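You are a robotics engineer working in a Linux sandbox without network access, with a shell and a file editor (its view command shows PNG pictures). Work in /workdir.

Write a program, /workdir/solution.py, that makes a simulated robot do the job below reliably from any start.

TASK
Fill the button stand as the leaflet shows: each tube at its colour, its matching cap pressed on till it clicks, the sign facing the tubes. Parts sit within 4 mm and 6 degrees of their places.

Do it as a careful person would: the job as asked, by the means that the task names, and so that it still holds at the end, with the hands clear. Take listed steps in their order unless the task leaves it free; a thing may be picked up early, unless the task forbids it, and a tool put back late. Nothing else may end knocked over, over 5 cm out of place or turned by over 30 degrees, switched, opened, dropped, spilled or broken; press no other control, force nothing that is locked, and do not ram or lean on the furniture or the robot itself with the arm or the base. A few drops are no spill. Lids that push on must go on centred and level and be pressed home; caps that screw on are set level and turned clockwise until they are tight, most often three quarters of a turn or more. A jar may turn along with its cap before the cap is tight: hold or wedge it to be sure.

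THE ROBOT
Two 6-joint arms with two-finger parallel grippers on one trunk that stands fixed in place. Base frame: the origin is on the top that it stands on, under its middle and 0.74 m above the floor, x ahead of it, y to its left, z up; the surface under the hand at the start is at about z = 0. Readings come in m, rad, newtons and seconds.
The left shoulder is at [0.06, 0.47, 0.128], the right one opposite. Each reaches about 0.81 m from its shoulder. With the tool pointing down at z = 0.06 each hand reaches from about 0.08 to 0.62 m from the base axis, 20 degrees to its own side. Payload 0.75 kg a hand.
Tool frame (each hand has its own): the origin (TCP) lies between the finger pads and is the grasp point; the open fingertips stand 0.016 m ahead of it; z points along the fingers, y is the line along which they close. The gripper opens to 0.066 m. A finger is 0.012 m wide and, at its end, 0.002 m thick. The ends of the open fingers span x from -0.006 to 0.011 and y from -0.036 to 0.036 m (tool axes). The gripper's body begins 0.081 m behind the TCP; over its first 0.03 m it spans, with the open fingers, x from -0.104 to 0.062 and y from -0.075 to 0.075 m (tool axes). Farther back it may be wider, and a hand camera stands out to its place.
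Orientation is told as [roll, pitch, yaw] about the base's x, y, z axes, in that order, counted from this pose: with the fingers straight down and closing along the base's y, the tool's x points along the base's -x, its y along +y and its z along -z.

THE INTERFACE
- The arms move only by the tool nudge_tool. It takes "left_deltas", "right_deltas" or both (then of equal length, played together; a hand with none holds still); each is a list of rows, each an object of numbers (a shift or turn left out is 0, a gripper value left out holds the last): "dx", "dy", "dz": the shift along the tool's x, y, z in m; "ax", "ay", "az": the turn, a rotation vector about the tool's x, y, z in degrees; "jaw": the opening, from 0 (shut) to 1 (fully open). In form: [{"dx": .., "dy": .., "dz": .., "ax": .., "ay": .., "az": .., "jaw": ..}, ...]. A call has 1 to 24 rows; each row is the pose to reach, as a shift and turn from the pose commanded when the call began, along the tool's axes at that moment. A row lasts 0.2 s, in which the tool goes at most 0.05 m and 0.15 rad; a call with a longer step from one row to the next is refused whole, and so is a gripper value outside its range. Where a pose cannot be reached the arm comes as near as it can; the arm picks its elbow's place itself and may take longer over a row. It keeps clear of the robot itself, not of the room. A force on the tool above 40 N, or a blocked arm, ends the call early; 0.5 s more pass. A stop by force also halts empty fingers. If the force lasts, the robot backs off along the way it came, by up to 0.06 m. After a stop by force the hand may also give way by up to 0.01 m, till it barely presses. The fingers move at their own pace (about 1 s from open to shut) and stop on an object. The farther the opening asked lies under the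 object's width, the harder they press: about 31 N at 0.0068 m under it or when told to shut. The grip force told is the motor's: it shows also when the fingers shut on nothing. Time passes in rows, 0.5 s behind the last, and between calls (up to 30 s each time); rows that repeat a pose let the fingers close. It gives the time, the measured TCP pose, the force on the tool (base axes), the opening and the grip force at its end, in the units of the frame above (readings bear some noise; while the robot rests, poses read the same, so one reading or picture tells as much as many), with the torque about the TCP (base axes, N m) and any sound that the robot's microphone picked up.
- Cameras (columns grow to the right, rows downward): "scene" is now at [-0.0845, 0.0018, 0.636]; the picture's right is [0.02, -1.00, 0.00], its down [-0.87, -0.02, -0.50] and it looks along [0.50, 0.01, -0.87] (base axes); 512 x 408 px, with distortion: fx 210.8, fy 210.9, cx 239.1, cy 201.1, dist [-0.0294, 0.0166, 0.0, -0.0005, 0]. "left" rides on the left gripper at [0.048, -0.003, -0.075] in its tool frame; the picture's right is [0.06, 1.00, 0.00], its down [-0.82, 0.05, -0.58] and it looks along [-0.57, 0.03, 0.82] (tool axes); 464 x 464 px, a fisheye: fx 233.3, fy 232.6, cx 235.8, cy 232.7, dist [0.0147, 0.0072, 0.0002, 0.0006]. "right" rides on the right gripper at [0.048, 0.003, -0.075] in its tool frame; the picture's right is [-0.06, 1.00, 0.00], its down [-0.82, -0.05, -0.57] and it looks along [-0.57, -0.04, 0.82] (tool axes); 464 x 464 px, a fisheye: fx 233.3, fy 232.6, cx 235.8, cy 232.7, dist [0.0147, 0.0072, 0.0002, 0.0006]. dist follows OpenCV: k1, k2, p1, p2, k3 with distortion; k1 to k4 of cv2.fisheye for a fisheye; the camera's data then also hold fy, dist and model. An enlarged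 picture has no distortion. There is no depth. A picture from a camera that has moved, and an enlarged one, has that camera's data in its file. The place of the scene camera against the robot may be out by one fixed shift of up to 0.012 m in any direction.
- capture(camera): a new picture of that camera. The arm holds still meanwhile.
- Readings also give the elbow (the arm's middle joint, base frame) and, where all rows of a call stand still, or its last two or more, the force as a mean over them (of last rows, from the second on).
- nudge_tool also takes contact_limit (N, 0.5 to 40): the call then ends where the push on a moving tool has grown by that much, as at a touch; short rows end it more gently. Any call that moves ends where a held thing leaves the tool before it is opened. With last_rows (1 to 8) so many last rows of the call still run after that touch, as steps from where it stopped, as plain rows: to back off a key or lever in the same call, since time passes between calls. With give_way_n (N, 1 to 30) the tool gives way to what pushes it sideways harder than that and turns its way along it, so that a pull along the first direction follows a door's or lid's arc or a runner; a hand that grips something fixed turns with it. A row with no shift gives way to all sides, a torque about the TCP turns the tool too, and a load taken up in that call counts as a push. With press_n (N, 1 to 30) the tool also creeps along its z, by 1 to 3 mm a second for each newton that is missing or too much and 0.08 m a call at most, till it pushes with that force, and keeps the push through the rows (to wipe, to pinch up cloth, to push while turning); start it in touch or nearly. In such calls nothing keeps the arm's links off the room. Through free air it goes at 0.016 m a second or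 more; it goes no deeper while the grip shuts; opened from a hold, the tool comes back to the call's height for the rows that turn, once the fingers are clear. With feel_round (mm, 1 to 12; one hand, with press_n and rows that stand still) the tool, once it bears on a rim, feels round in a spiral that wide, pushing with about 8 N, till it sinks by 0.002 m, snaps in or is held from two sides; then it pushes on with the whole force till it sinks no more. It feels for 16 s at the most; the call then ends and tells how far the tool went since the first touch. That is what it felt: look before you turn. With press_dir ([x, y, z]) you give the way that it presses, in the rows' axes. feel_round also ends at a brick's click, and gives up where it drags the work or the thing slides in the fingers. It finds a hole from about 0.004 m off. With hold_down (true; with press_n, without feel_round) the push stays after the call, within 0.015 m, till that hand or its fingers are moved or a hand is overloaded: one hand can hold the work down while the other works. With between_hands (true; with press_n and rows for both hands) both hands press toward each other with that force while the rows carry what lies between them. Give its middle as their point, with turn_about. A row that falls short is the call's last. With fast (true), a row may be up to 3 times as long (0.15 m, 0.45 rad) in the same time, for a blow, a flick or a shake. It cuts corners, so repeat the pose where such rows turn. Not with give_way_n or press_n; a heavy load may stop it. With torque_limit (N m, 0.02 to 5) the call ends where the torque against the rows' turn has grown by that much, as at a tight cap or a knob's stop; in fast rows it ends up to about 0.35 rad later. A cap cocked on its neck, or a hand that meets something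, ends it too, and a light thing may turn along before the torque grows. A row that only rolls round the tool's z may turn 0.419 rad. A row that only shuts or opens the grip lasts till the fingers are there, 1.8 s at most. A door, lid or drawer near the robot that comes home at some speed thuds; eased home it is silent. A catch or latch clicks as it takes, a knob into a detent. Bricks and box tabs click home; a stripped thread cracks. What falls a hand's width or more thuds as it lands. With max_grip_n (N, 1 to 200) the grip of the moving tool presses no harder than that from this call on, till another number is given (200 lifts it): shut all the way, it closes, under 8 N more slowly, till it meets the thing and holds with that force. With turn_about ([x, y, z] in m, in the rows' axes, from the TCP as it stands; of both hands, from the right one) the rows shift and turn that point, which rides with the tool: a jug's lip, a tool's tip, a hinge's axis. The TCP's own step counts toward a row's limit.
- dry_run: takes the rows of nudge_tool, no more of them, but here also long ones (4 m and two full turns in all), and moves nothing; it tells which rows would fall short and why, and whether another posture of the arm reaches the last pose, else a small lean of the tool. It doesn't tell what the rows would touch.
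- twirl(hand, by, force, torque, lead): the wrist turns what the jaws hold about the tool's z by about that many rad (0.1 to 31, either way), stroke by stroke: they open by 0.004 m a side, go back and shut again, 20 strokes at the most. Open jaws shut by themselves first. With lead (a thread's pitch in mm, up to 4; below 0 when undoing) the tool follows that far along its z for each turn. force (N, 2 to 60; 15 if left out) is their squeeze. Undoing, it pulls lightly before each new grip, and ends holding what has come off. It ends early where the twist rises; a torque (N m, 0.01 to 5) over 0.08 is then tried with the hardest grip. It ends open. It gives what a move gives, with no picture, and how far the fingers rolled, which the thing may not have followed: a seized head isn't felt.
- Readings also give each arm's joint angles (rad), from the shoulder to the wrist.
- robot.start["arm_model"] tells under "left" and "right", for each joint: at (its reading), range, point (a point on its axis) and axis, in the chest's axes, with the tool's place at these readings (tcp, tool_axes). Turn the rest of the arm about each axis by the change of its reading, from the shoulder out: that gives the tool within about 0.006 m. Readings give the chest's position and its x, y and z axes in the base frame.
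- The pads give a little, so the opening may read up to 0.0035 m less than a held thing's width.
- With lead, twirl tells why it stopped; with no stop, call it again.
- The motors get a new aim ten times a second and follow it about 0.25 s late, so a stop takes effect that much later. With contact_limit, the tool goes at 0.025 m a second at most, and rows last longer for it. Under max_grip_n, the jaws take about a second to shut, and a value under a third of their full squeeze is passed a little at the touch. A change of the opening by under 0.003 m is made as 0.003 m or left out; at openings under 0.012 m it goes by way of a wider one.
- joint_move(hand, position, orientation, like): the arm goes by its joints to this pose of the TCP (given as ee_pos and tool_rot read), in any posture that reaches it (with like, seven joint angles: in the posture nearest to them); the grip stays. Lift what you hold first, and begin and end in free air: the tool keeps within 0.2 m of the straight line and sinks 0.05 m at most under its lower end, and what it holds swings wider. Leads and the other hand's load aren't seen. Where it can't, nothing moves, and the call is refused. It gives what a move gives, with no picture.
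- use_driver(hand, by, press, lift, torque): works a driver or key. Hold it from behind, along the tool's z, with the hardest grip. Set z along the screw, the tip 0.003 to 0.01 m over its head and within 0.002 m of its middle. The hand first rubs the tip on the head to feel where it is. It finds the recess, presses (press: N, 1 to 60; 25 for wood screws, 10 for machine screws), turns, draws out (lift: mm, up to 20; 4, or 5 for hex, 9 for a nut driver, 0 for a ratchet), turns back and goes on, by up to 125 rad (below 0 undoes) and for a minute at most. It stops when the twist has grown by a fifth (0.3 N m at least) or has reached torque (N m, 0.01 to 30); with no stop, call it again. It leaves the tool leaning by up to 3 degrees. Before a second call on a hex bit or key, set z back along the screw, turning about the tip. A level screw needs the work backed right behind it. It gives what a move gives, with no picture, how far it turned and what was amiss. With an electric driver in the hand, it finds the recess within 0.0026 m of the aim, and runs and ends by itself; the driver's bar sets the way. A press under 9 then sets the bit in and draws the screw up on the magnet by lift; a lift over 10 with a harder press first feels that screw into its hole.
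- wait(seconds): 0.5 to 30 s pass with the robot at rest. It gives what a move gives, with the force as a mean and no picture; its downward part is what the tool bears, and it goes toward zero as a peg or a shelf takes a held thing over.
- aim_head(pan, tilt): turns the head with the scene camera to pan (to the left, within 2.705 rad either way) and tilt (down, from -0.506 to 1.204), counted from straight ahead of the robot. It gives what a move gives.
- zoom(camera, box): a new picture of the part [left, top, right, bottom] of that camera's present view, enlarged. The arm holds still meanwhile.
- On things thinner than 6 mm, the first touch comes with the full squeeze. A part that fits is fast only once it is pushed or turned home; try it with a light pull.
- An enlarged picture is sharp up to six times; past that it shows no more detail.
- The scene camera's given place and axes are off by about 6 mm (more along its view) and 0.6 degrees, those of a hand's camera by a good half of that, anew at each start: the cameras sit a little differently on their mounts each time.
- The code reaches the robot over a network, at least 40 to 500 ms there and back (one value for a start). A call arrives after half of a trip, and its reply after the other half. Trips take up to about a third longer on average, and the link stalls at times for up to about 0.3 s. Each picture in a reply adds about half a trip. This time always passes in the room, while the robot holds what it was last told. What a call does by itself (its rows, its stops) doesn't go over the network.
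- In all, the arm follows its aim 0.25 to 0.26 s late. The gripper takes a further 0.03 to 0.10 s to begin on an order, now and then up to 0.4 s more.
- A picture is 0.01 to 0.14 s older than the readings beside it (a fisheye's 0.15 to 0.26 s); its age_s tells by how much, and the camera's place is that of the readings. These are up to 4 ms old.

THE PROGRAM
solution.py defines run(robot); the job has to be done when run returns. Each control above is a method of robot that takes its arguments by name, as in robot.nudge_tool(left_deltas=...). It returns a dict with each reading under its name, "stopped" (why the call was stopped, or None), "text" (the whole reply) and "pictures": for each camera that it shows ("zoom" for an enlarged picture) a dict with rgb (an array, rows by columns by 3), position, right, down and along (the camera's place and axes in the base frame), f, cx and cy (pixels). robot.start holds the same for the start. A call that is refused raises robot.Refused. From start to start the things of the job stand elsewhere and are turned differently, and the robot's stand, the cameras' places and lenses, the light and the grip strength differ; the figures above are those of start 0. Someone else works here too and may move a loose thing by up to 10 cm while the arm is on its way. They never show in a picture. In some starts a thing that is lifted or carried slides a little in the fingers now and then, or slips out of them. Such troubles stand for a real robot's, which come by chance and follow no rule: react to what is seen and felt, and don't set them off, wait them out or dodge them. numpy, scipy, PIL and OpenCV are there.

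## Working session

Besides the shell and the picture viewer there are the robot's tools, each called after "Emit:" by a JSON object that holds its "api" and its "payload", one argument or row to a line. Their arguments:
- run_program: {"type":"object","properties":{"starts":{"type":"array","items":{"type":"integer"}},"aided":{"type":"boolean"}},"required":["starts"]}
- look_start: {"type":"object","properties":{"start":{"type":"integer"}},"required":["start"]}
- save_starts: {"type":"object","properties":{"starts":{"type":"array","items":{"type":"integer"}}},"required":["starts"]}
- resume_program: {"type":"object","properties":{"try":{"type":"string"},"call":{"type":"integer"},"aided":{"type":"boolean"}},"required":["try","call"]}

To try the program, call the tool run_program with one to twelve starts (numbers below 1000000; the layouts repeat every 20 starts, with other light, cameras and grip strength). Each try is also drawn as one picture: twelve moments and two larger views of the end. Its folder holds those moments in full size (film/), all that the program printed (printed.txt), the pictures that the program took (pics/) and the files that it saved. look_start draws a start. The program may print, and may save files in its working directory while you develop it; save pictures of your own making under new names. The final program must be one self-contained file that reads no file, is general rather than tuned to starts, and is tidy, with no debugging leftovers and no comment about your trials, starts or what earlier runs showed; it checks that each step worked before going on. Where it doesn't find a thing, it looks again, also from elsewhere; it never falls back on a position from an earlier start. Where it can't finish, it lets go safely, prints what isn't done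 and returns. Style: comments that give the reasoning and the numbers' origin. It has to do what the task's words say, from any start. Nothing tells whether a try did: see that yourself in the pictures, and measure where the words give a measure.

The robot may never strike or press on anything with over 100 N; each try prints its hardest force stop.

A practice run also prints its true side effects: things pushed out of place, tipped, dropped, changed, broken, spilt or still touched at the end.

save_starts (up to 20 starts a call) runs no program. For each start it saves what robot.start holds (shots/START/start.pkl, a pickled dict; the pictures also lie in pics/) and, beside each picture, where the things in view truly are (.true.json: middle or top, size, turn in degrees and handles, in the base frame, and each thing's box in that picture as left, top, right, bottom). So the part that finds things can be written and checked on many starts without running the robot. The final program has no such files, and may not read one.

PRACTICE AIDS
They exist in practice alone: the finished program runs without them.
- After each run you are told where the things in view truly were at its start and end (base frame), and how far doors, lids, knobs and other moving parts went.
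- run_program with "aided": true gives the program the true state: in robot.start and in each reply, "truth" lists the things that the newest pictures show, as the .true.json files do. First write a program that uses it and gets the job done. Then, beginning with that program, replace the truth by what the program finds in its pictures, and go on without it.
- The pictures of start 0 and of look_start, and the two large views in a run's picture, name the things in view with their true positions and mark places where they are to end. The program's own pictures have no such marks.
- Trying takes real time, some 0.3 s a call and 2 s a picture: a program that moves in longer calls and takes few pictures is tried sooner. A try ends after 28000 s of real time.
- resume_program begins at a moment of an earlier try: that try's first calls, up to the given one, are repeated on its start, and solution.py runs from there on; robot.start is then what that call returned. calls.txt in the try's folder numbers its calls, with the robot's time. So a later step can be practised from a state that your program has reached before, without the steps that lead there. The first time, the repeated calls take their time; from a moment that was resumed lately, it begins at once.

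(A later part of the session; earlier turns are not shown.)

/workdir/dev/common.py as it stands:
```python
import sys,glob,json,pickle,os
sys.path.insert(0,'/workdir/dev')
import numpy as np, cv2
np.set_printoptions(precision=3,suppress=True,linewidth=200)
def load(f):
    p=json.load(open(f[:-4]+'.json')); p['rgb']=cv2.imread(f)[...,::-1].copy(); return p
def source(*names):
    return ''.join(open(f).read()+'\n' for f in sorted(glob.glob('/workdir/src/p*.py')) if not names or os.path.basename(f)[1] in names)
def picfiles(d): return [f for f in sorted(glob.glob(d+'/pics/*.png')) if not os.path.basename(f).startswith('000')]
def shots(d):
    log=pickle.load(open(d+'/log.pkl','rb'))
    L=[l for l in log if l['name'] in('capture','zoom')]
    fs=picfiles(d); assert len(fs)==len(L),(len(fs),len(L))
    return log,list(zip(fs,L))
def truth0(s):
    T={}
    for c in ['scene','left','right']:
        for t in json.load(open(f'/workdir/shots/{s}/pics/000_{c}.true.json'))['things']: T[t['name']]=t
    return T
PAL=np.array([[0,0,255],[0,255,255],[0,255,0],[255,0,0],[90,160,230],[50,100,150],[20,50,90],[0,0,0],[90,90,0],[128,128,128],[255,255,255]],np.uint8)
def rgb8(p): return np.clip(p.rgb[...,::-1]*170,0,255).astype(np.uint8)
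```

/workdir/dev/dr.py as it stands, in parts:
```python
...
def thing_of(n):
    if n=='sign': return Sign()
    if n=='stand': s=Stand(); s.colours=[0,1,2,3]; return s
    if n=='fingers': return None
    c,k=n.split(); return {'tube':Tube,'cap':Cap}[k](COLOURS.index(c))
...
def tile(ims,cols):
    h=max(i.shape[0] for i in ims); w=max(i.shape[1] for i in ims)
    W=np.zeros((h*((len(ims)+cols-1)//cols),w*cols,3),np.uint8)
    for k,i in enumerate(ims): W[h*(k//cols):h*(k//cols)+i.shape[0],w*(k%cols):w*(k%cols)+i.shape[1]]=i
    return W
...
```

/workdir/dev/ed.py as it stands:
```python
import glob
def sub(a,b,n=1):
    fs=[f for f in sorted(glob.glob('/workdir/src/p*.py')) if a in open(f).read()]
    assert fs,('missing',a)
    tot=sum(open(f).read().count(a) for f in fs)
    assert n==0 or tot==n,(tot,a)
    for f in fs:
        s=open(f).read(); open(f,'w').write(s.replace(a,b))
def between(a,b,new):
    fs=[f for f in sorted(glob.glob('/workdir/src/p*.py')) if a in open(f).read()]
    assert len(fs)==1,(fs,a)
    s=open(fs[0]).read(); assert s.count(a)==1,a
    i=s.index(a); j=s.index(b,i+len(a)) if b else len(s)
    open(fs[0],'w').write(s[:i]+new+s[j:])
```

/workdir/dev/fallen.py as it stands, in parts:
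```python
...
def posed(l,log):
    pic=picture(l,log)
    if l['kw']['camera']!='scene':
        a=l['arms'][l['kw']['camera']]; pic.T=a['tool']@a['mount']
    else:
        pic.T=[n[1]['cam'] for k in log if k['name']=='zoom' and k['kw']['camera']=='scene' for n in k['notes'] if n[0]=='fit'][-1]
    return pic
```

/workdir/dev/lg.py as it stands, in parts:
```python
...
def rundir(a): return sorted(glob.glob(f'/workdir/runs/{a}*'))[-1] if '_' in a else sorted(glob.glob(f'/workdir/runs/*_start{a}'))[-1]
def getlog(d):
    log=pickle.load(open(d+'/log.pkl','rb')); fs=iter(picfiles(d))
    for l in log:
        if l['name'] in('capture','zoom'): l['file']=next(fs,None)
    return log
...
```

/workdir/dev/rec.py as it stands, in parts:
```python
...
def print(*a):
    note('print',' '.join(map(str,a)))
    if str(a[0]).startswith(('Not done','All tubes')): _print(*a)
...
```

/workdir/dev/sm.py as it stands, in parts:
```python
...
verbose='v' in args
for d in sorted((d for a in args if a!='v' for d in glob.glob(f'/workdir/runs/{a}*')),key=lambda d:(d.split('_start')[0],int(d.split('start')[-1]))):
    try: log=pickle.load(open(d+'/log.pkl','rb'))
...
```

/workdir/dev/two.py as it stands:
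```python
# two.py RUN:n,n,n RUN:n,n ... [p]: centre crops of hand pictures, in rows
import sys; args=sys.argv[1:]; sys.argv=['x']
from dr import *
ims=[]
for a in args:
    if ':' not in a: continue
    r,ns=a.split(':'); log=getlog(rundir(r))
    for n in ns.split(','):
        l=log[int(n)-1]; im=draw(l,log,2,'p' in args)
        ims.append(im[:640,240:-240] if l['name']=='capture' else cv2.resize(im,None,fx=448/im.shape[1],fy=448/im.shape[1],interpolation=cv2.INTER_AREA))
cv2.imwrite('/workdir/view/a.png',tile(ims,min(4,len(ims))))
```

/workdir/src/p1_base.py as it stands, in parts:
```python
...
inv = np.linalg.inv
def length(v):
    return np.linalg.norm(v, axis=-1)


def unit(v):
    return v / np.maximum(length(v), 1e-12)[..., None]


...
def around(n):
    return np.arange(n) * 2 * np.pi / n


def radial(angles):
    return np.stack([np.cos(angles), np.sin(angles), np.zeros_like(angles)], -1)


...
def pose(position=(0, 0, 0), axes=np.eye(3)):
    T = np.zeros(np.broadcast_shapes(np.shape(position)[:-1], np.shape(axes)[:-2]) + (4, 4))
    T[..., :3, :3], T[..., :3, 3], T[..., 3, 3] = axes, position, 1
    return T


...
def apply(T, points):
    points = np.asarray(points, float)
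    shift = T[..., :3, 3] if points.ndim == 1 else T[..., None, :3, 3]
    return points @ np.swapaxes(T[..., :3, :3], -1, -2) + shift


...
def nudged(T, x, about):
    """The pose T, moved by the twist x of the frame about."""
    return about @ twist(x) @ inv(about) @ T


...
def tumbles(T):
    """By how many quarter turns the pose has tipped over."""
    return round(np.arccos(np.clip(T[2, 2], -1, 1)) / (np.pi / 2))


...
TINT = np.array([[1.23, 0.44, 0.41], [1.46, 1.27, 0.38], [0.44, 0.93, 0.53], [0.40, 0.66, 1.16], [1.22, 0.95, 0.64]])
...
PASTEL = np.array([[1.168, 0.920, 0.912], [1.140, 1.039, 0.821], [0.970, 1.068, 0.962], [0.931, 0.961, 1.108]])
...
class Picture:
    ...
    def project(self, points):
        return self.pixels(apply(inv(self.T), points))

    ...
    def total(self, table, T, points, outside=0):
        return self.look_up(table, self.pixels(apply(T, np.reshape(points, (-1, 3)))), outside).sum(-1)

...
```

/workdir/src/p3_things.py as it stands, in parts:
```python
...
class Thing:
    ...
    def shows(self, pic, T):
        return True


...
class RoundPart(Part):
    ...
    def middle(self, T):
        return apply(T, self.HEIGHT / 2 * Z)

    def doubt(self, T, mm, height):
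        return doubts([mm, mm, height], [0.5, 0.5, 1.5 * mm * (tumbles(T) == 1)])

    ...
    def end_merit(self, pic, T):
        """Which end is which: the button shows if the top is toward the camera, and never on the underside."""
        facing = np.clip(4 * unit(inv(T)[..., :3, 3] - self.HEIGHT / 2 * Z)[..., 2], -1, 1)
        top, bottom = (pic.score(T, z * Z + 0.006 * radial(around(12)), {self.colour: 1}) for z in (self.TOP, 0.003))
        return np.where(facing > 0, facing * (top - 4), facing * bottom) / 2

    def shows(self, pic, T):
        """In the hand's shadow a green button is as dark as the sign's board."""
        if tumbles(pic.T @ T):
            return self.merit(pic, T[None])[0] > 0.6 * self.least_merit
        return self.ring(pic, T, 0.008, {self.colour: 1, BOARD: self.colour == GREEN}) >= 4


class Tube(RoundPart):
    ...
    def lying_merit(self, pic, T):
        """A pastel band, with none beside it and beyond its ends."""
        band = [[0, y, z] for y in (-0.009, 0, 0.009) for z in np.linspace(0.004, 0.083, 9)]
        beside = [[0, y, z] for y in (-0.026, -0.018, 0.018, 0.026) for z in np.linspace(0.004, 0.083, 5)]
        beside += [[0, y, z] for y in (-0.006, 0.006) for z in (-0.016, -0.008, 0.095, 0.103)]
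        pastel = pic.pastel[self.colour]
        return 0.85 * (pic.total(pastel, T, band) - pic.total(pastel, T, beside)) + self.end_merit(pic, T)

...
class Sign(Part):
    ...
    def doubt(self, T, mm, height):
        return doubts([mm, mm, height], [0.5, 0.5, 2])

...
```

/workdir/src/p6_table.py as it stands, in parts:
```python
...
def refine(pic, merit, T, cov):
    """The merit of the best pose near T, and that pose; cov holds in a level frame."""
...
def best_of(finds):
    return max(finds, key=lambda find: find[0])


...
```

View /workdir/view/a.png

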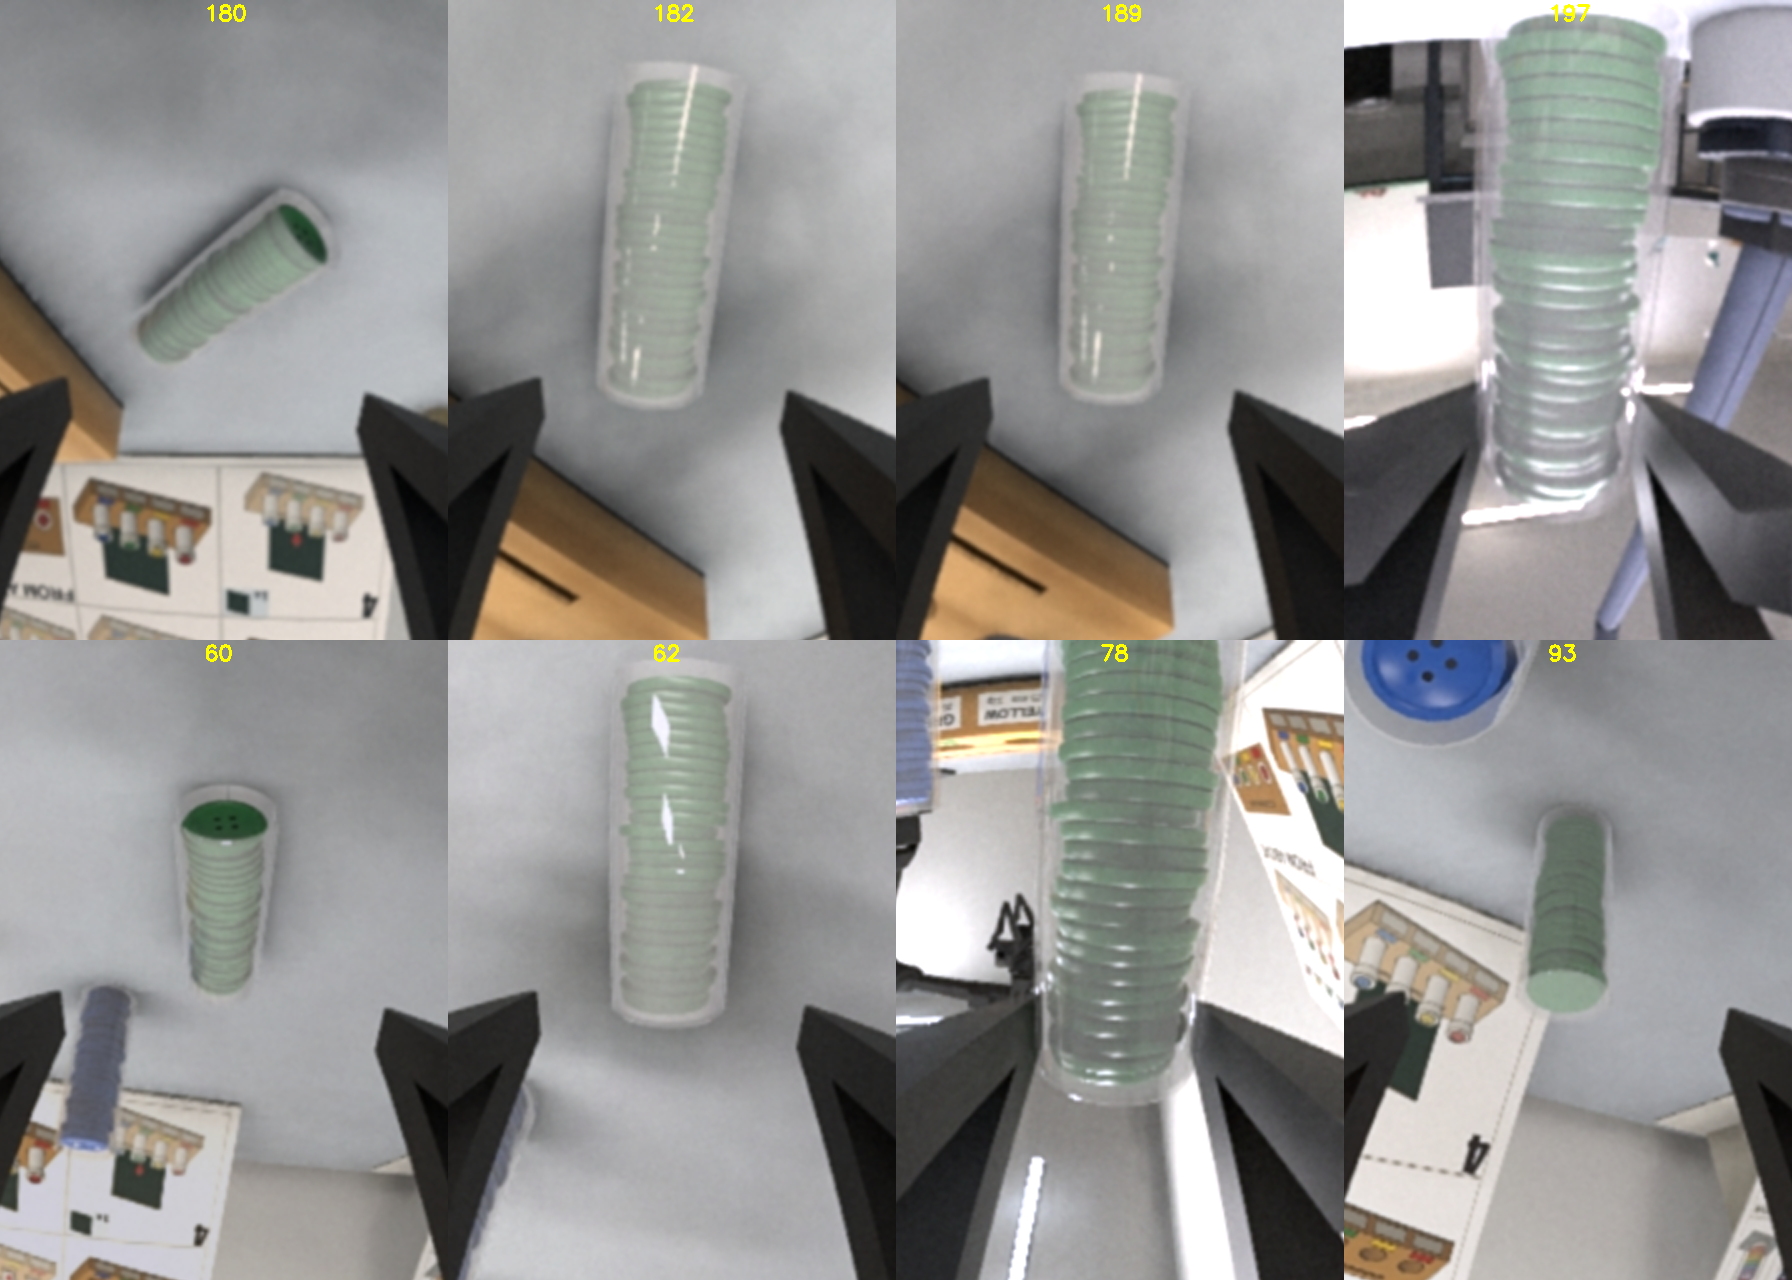

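```bash
cd /workdir/dev; python3 - <<'E'
from ed import *
between("    @cached_property\n    def pastel(self):","    @staticmethod\n    def table_colour",'''    def likeness(self, tints):
        """For each tint, how like it each pixel is, whatever its brightness: from 0, as for the table, to 1."""
        rgb = cv2.GaussianBlur(self.rgb, (0, 0), 1.5)
        shares, tints = rgb / (rgb.mean(-1, keepdims=True) + 1e-3), tints / tints.mean(1, keepdims=True)
        return [np.maximum(0, 1 - length(shares - tint) / length(tint - 1)) for tint in tints]

    @cached_property
    def pastel(self):
        return [likeness * (self.pale > 0.3) for likeness in self.likeness(PASTEL)]

    @cached_property
    def vivid(self):
        return [(likeness > 0.4) & (self.labels != GREY) for likeness in self.likeness(TINT[:4])]

''')
between("    def end_merit(self, pic, T):","    def shows(self, pic, T):\n        \"\"\"In",'''    def end_merit(self, pic, T):
        """Which end is which: the button shows if the top is toward the camera, and never near the underside."""
        facing = np.clip(4 * unit(inv(T)[..., :3, 3] - self.HEIGHT / 2 * Z)[..., 2], -1, 1)
        top, *bottom = (pic.total(pic.vivid[self.colour], T, z * Z + 0.006 * radial(around(12)))
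                        for z in (self.TOP, -0.013, -0.005, 0.003))
        return facing * np.where(facing > 0, top - 5, np.max(bottom, 0)) / 2

''')
E
cat > t15.py <<'E'
import sys; args=sys.argv[1:]; sys.argv=['x']
from fallen import *
from multiprocessing import Pool
def one(d):
    log=getlog(d); out=[]; ims=[]
    for l in log:
        fits=[n[1] for n in l['notes'] if n[0]=='fit']
        if l['name']!='capture' or not l['where'].endswith('inspect') or not fits or tumbles(fits[-1]['T'])!=1 or fits[-1]['share']<.37: continue
        pic=posed(l,log); p=thing_of(fits[-1]['thing']); T=fits[-1]['T']; T=p.rests[1][0]@pose() if 0 else T
        ways=nudged(T,np.outer(around(2),np.eye(6)[5]),pose(p.middle(T)))
        R=[best_of(refine(pic,p.merit,w,p.doubt(T,mm,1)) for mm in (3,10)) for w in ways]
        k=int(R[1][0]>R[0][0]); T=R[k][1]; face=unit(apply(inv(T),pic.T[:3,3])-p.HEIGHT/2*Z)[2]
        out.append(f"{d[-11:]} {l['n']} {p.name} m {R[k][0]:.1f} vs {R[1-k][0]:.1f} {'FLIP' if k else ''} facing {face:.2f} end {p.end_merit(pic,inv(pic.T)@T):.1f}")
        c=pic.project(p.middle(T)).astype(int); im=rgb8(pic); im=np.ascontiguousarray(im); cv2.circle(im,tuple(pic.project(apply(T,(p.HEIGHT+.02)*Z)).astype(int)),3,(255,0,255),-1)
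        im=im[max(0,c[1]-90):c[1]+80,max(0,c[0]-80):c[0]+80].copy(); cv2.putText(im,str(l['n']),(2,14),0,.5,(0,255,255)); ims.append(im)
    return out,ims
r=Pool(2).map(one,sorted(d for a in args for d in glob.glob(f'/workdir/runs/{a}*')))
print('\n'.join(sum((x[0] for x in r),[]))); cv2.imwrite('/workdir/view/a.png',tile(sum((x[1] for x in r),[]),11))
E
python3 t15.py 016_start8 017_start1 018
```

```text
/017_start1 109 red tube m 16.1 vs 10.5  facing 0.74 end 2.0
/017_start1 161 green tube m 16.6 vs 11.0  facing 0.75 end 3.5
017_start12 116 yellow tube m 20.3 vs 15.3  facing 0.76 end 1.0
017_start12 126 yellow tube m 20.6 vs 15.7  facing 0.70 end 3.5
017_start12 185 blue tube m 16.1 vs 11.3  facing 0.73 end 3.5
017_start12 279 yellow cap m 15.0 vs 12.5  facing -0.77 end -0.0
017_start12 289 yellow cap m 15.3 vs 12.8  facing -0.77 end -0.0
017_start12 297 yellow cap m 15.2 vs 12.6  facing -0.76 end -0.0
017_start12 308 yellow cap m 15.1 vs 12.7  facing -0.77 end -0.0
017_start12 316 yellow cap m 15.0 vs 12.5  facing -0.76 end -0.0
017_start12 329 yellow cap m 15.3 vs 12.7  facing -0.77 end -0.0
017_start12 337 yellow cap m 15.1 vs 12.4  facing -0.77 end -0.0
017_start12 350 yellow cap m 15.4 vs 12.8  facing -0.76 end -0.0
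017_start12 360 yellow cap m 15.4 vs 12.9  facing -0.76 end -0.0
017_start12 373 yellow cap m 15.2 vs 12.7  facing -0.78 end -0.0
017_start12 386 yellow cap m 15.4 vs 12.9  facing -0.77 end -0.0
017_start12 394 yellow cap m 15.0 vs 12.4  facing -0.76 end -0.0
017_start12 405 yellow cap m 15.1 vs 12.6  facing -0.75 end -0.0
017_start12 561 blue cap m 15.3 vs 12.5  facing -0.76 end -0.0
017_start12 574 blue cap m 15.2 vs 12.8  facing -0.76 end -0.0
017_start15 125 green tube m 14.3 vs 8.1  facing 0.78 end 3.5
017_start15 180 blue tube m 16.8 vs 11.3  facing 0.72 end 3.5
017_start15 265 green cap m 15.3 vs 12.9  facing -0.72 end -0.0
017_start15 275 green cap m 15.4 vs 12.9  facing -0.75 end -0.0
017_start15 352 blue cap m 18.9 vs 9.4  facing 0.75 end 3.5
018_start10 62 yellow tube m 17.5 vs 14.5  facing -0.63 end -0.0
018_start10 148 blue tube m 14.3 vs 11.8  facing -0.83 end -0.0
018_start10 171 blue tube m 13.9 vs 11.5  facing -0.83 end -0.0
018_start10 325 blue cap m 15.4 vs 12.9  facing -0.72 end -0.0
018_start12 59 yellow tube m 21.0 vs 15.4  facing 0.74 end 1.0
018_start12 156 blue tube m 16.1 vs 11.2  facing 0.72 end 3.5
018_start12 265 yellow cap m 15.3 vs 12.8  facing -0.78 end -0.0
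018_start12 278 yellow cap m 15.4 vs 12.9  facing -0.78 end -0.0
018_start12 289 yellow cap m 15.3 vs 12.7  facing -0.76 end -0.0
018_start12 325 yellow cap m 13.0 vs 10.5  facing -0.79 end -0.0
018_start12 423 blue cap m 15.4 vs 12.9  facing -0.77 end -0.0
018_start14 61 yellow tube m 21.2 vs 14.7  facing 0.68 end 3.5
018_start14 147 red tube m 19.1 vs 12.7  facing 0.72 end 3.5
018_start14 314 red cap m 15.4 vs 12.9  facing -0.77 end -0.0
018_start16 62 blue tube m 12.8 vs 10.0  facing -0.77 end -0.0
018_start16 83 blue tube m 16.1 vs 13.8  facing -0.63 end -0.0
018_start16 91 blue tube m 13.0 vs 8.8  facing 0.71 end 3.5
018_start16 109 blue tube m 16.8 vs 14.3  facing -0.64 end -0.0
018_start16 180 green tube m 18.6 vs 15.1 FLIP facing 0.59 end 3.5
018_start18 60 green tube m 17.6 vs 13.2 FLIP facing 0.74 end 1.0
018_start18 93 green tube m 13.7 vs 11.3  facing -0.70 end -0.0
018_start18 103 green tube m 14.5 vs 12.0  facing -0.70 end -0.0
018_start18 114 green tube m 14.9 vs 12.4  facing -0.74 end -0.0
018_start18 124 green tube m 15.4 vs 12.7  facing -0.75 end -0.0
018_start18 135 green tube m 13.5 vs 10.9  facing -0.71 end -0.0
018_start18 156 green tube m 15.4 vs 12.9  facing -0.75 end -0.0
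018_start18 166 green tube m 13.9 vs 11.5  facing -0.71 end -0.0
018_start18 176 green tube m 13.8 vs 11.3  facing -0.71 end -0.0
018_start18 206 blue tube m 15.6 vs 10.3  facing 0.72 end 3.5
018_start18 319 blue cap m 18.9 vs 9.4  facing 0.75 end 3.5
/018_start7 59 red tube m 17.4 vs 11.3  facing 0.74 end 3.5
/018_start7 150 blue tube m 13.7 vs 7.2  facing 0.76 end 3.0
/018_start7 280 red cap m 18.9 vs 9.4  facing 0.78 end 3.5
/018_start7 371 blue cap m 18.9 vs 9.4  facing 0.64 end 3.5
```

View /workdir/view/a.png

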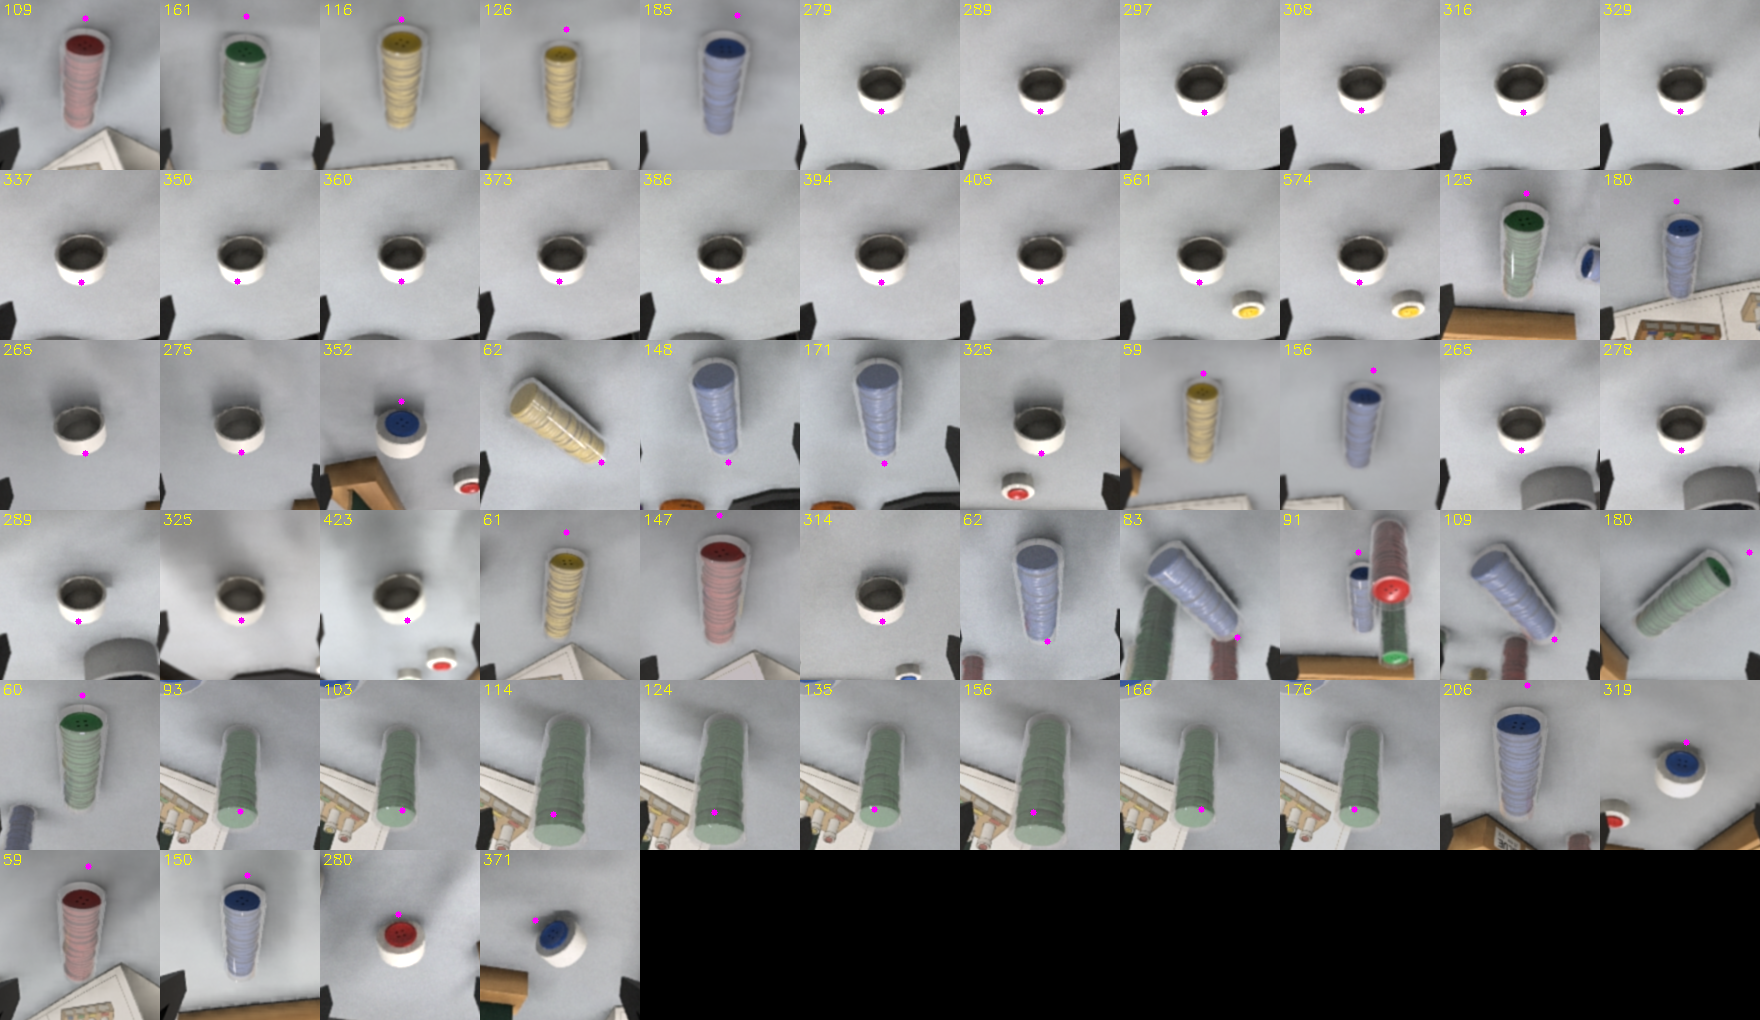

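```bash
cd /workdir/dev; python3 - <<'E'
from ed import *
sub("return 0.85 * (pic.total(pastel, T, band) - pic.total(pastel, T, beside)) + self.end_merit(pic, T)","return pic.total(pastel, T, band) - pic.total(pastel, T, beside) + self.end_merit(pic, T)")
E
python3 lg.py 018_start12 264-269,277-280 'yellow cap' | cut -c1-220;  python3 lg.py 018_start10 148-162 'blue tube' | cut -c1-220; python3 lg.py 018_start16 490-501 'blue cap' | cut -c1-220;  python3 two.py 018_start12:269,280 018_start10:150,162 018_start16:83,499,501
```

```text
264 locate>inspect>travel nudg r n24 p[213.7 -65.3 101.9] F[-2.5 -2.9 -0.3] o65.6 <yelcap [149 -31 19] t90>
265 locate>inspect capt r | yellow cap [0.1 1.2 1.2][-0.0 0.1 3.4] 71/0.67 <yelcap [149 -31 19] t90>
266 park>travel nudg r n24 p[280.1 -436.2 258.9] F[-0.4 -1.4 -2.4] o65.6 <yelcap [149 -31 19] t90>
267 approach>travel nudg l n24 p[157.8 -5.0 79.8] F[-0.4 2.5 -0.8] o60.0 <yelcap [149 -31 19] t90>
268 approach>travel nudg l n2 p[163.5 -30.4 63.2] F[-1.4 4.7 -0.1] o60.0 <yelcap [149 -31 19] t90>
269 grasp capt l | yellow cap [1.4 5.0 0.3][-0.0 0.2 2.2] 68/0.64 || yellow cap: it isn't where it was <yelcap [149 -31 19] t90>
277 locate>inspect>travel nudg r n24 p[209.1 -65.6 99.2] F[-1.7 -2.3 -0.8] o65.6 <yelcap [149 -31 19] t90>
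278 locate>inspect capt r | yellow cap [3.6 1.2 -2.0][0.0 -0.0 1.6] 72/0.68 <yelcap [149 -31 19] t90>
279 approach>travel nudg r n6 p[152.5 -31.7 70.7] F[-0.6 -3.2 -0.6] o59.5 <yelcap [149 -31 19] t90>
280 grasp capt r | yellow cap [1.1 0.8 1.5][-0.0 0.0 2.4] 79/0.75 || yellow cap: it isn't where it was <yelcap [149 -31 19] t90>
148 locate>inspect capt r | blue tube [-0.6 -0.8 -0.5][-0.0 -0.1 -1.4] 60/0.56 <bluube [213 149 16] t90>
149 park>travel nudg r n24 p[318.1 -398.1 240.7] F[1.3 1.0 1.7] o65.7 <bluube [213 149 16] t90>
150 park>travel nudg r n3 p[279.3 -437.6 260.9] F[0.6 -0.7 -0.6] o65.7 <bluube [213 149 16] t90>
151 approach>travel nudg l n19 p[216.3 210.0 74.7] F[2.1 -0.4 0.8] o54.0 <bluube [213 149 16] t90>
152 grasp capt l | blue tube [-15.4 3.7 6.0][0.0 0.2 -1.2] 55/0.53 | blue tube [-1.3 3.0 4.8][-0.0 0.2 0.8] 46/0.44 <bluube [213 149 16] t90>
153 grasp>settle nudg l n11 p[211.9 187.6 78.0] F[1.0 -0.2 1.6] o54.0 <bluube [213 149 16] t90>
154 grasp>settle nudg l n9 p[212.9 191.5 79.5] F[-0.5 -0.7 1.9] o54.0 <bluube [213 149 16] t90>
155 grasp>settle nudg l n9 p[211.0 188.7 77.7] F[0.8 0.3 1.3] o54.0 <bluube [213 149 16] t90>
156 grasp>settle nudg l n9 p[212.5 190.4 78.0] F[-0.3 0.1 1.5] o54.0 <bluube [213 149 16] t90>
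157 grasp capt l | blue tube [-4.1 -2.5 6.0][0.0 0.1 -8.9] 43/0.41 | blue tube [-1.3 -1.4 9.3][0.0 0.2 -2.3] 37/0.35 <bluube [213 149 16] t90>
158 grasp>settle nudg l n11 p[212.9 202.8 79.0] F[0.4 0.1 1.8] o54.0 <bluube [213 149 16] t90>
159 grasp>settle nudg l n9 p[214.8 201.9 77.5] F[0.3 -0.2 1.3] o54.0 <bluube [213 149 16] t90>
160 grasp capt l | blue tube [-11.8 3.9 6.7][0.0 0.2 -1.0] 47/0.45 | blue tube [-2.0 -0.3 5.7][0.0 0.2 -1.9] 43/0.41 <bluube [213 149 16] t90>
161 grasp>settle nudg l n11 p[210.6 192.8 79.3] F[-0.3 0.1 0.8] o54.0 <bluube [213 149 16] t90>
162 grasp capt l | blue tube [-4.4 3.6 3.0][0.0 0.1 -4.1] 42/0.40 | blue tube [-1.1 -0.8 9.2][0.0 0.3 -2.0] 43/0.41 || blue tube: it isn't where it was <bluube [213 149 16] t90>
490 survey>survey zoom s | sign [-0.1 3.3 -4.2][0.4 0.1 -0.3] 187/0.71 <blucap [443 -213 10] t0>
491 approach>travel nudg r n18 p[450.8 -215.5 56.2] F[-3.0 -1.5 -0.4] o59.7 <blucap [443 -213 10] t0>
492 grasp capt r | blue cap [-0.1 1.4 -0.3][0.0 -0.0 -0.0] 82/0.77 <blucap [443 -213 10] t0>
493 grasp>settle nudg r n10 p[458.7 -201.4 64.8] F[0.0 0.7 1.2] o59.7 <blucap [443 -213 10] t0>
494 grasp>settle nudg r n8 p[455.3 -209.3 57.0] F[0.9 0.9 1.0] o59.7 <blucap [443 -213 10] t0>
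495 grasp>settle nudg r n10 p[455.1 -208.2 59.0] F[1.6 2.0 0.6] o59.7 <blucap [443 -213 10] t0>
496 grasp capt r | blue cap [0.3 0.9 -0.8][0.1 -0.0 -0.0] 93/0.88 <blucap [443 -213 10] t0>
497 grasp>lower nudg r n10 p[459.3 -207.3 39.2] F[0.6 1.8 2.3] o59.7 contact=6 STOP stopped in row 9 (.. the force on the tool ch <blucap [443 -213 10] t0>
498 grasp>lower nudg r n6 p[463.1 -205.7 39.3] F[1.2 1.1 3.5] o59.7 contact=6 STOP stopped in row 5 (.. the force on the tool ch <blucap [443 -213 10] t0>
499 grasp capt r | blue cap [-0.7 0.6 0.8][-0.0 -0.1 -0.0] 82/0.77 <blucap [443 -213 10] t0>
500 grasp nudg r n7 p[459.4 -208.0 68.3] F[-0.8 -0.2 -2.0] o59.7 <blucap [443 -213 10] t0>
501 grasp nudg r n2 p[462.7 -205.9 79.5] F[0.0 -0.4 -2.2] o59.7 || blue cap: it isn't between the fingers <blucap [443 -213 10] t0>Traceback (most recent call last):
  File "/workdir/dev/two.py", line 9, in <module>
    l=log[int(n)-1]; im=draw(l,log,2,'p' in args)
                        ~~~~^^^^^^^^^^^^^^^^^^^^^
  File "/workdir/dev/dr.py", line 20, in draw
    im=overlay(picture(l,log),[] if plain else [(thing_of(n[1]['thing']),n[1]['C']) for n in l['notes'] if n[0]=='fit'],sc)
               ~~~~~~~^^^^^^^
  File "/workdir/dev/dr.py", line 11, in picture
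    return Picture(load(l['file']),w)
                        ~^^^^^^^^
KeyError: 'file'
```

```bash
cd /workdir/dev; python3 two.py 018_start12:269,280 018_start10:152,157,160,162 018_start16:83,499;  python3 lg.py 018_start16 497-498 'blue cap' | cut -c1-400; grep -n "stopped" /workdir/runs/018_start16/calls.txt | head -3; python3 - <<'E'
import sys; sys.argv=['x']
from lg import *
log=getlog(rundir('018_start16')); print(log[496]['text'][:900])
E
```

```text
497 grasp>lower nudg r n10 p[459.3 -207.3 39.2] F[0.6 1.8 2.3] o59.7 contact=6 STOP stopped in row 9 (.. the force on the tool ch <blucap [443 -213 10] t0>
498 grasp>lower nudg r n6 p[463.1 -205.7 39.3] F[1.2 1.1 3.5] o59.7 contact=6 STOP stopped in row 5 (.. the force on the tool ch <blucap [443 -213 10] t0>
clock: 973.2
left_ee_pos: [0.2663, 0.439, 0.2667]
left_tool_rot: [-0.021, 0.025, -0.068]
left_contact_force: [0.1, -0.2, 0.2]
left_wrist_torque: [0.01, 0.01, -0.01]
left_opening: 0.0661
left_grip_force: 0.1
left_joint angles: [0.127, -0.473, 0.0, 1.895, 0.023, 1.742, 0.065]
left_elbow: [-0.023, 0.4809, 0.4221]
right_ee_pos: [0.4492, -0.2151, 0.041]
right_tool_rot: [0.005, -0.34, -1.046]
right_contact_force: [0.6, 1.8, 2.3]
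right_wrist_torque: [-0.27, -0.06, -0.01]
right_opening: 0.0597
right_grip_force: 0.0
right_joint angles: [0.721, 0.524, 0.0, 1.491, -0.358, 1.211, 1.908]
right_elbow: [0.211, -0.337, 0.3581]
right joints allow a turn about the tool's z of: [1.047, -4.887]
chest position: [0.0001, -0.0001, 0.128]
chest axes: [[1.0, 0.0, 0.0001], [0.0, 1.0, 0.0], [-0.0001, 0.0, 1.0]]
head pan, tilt: [0.002, 1.0]
stopped in row 9 (right hand): the force on the tool changed by as much as 
```

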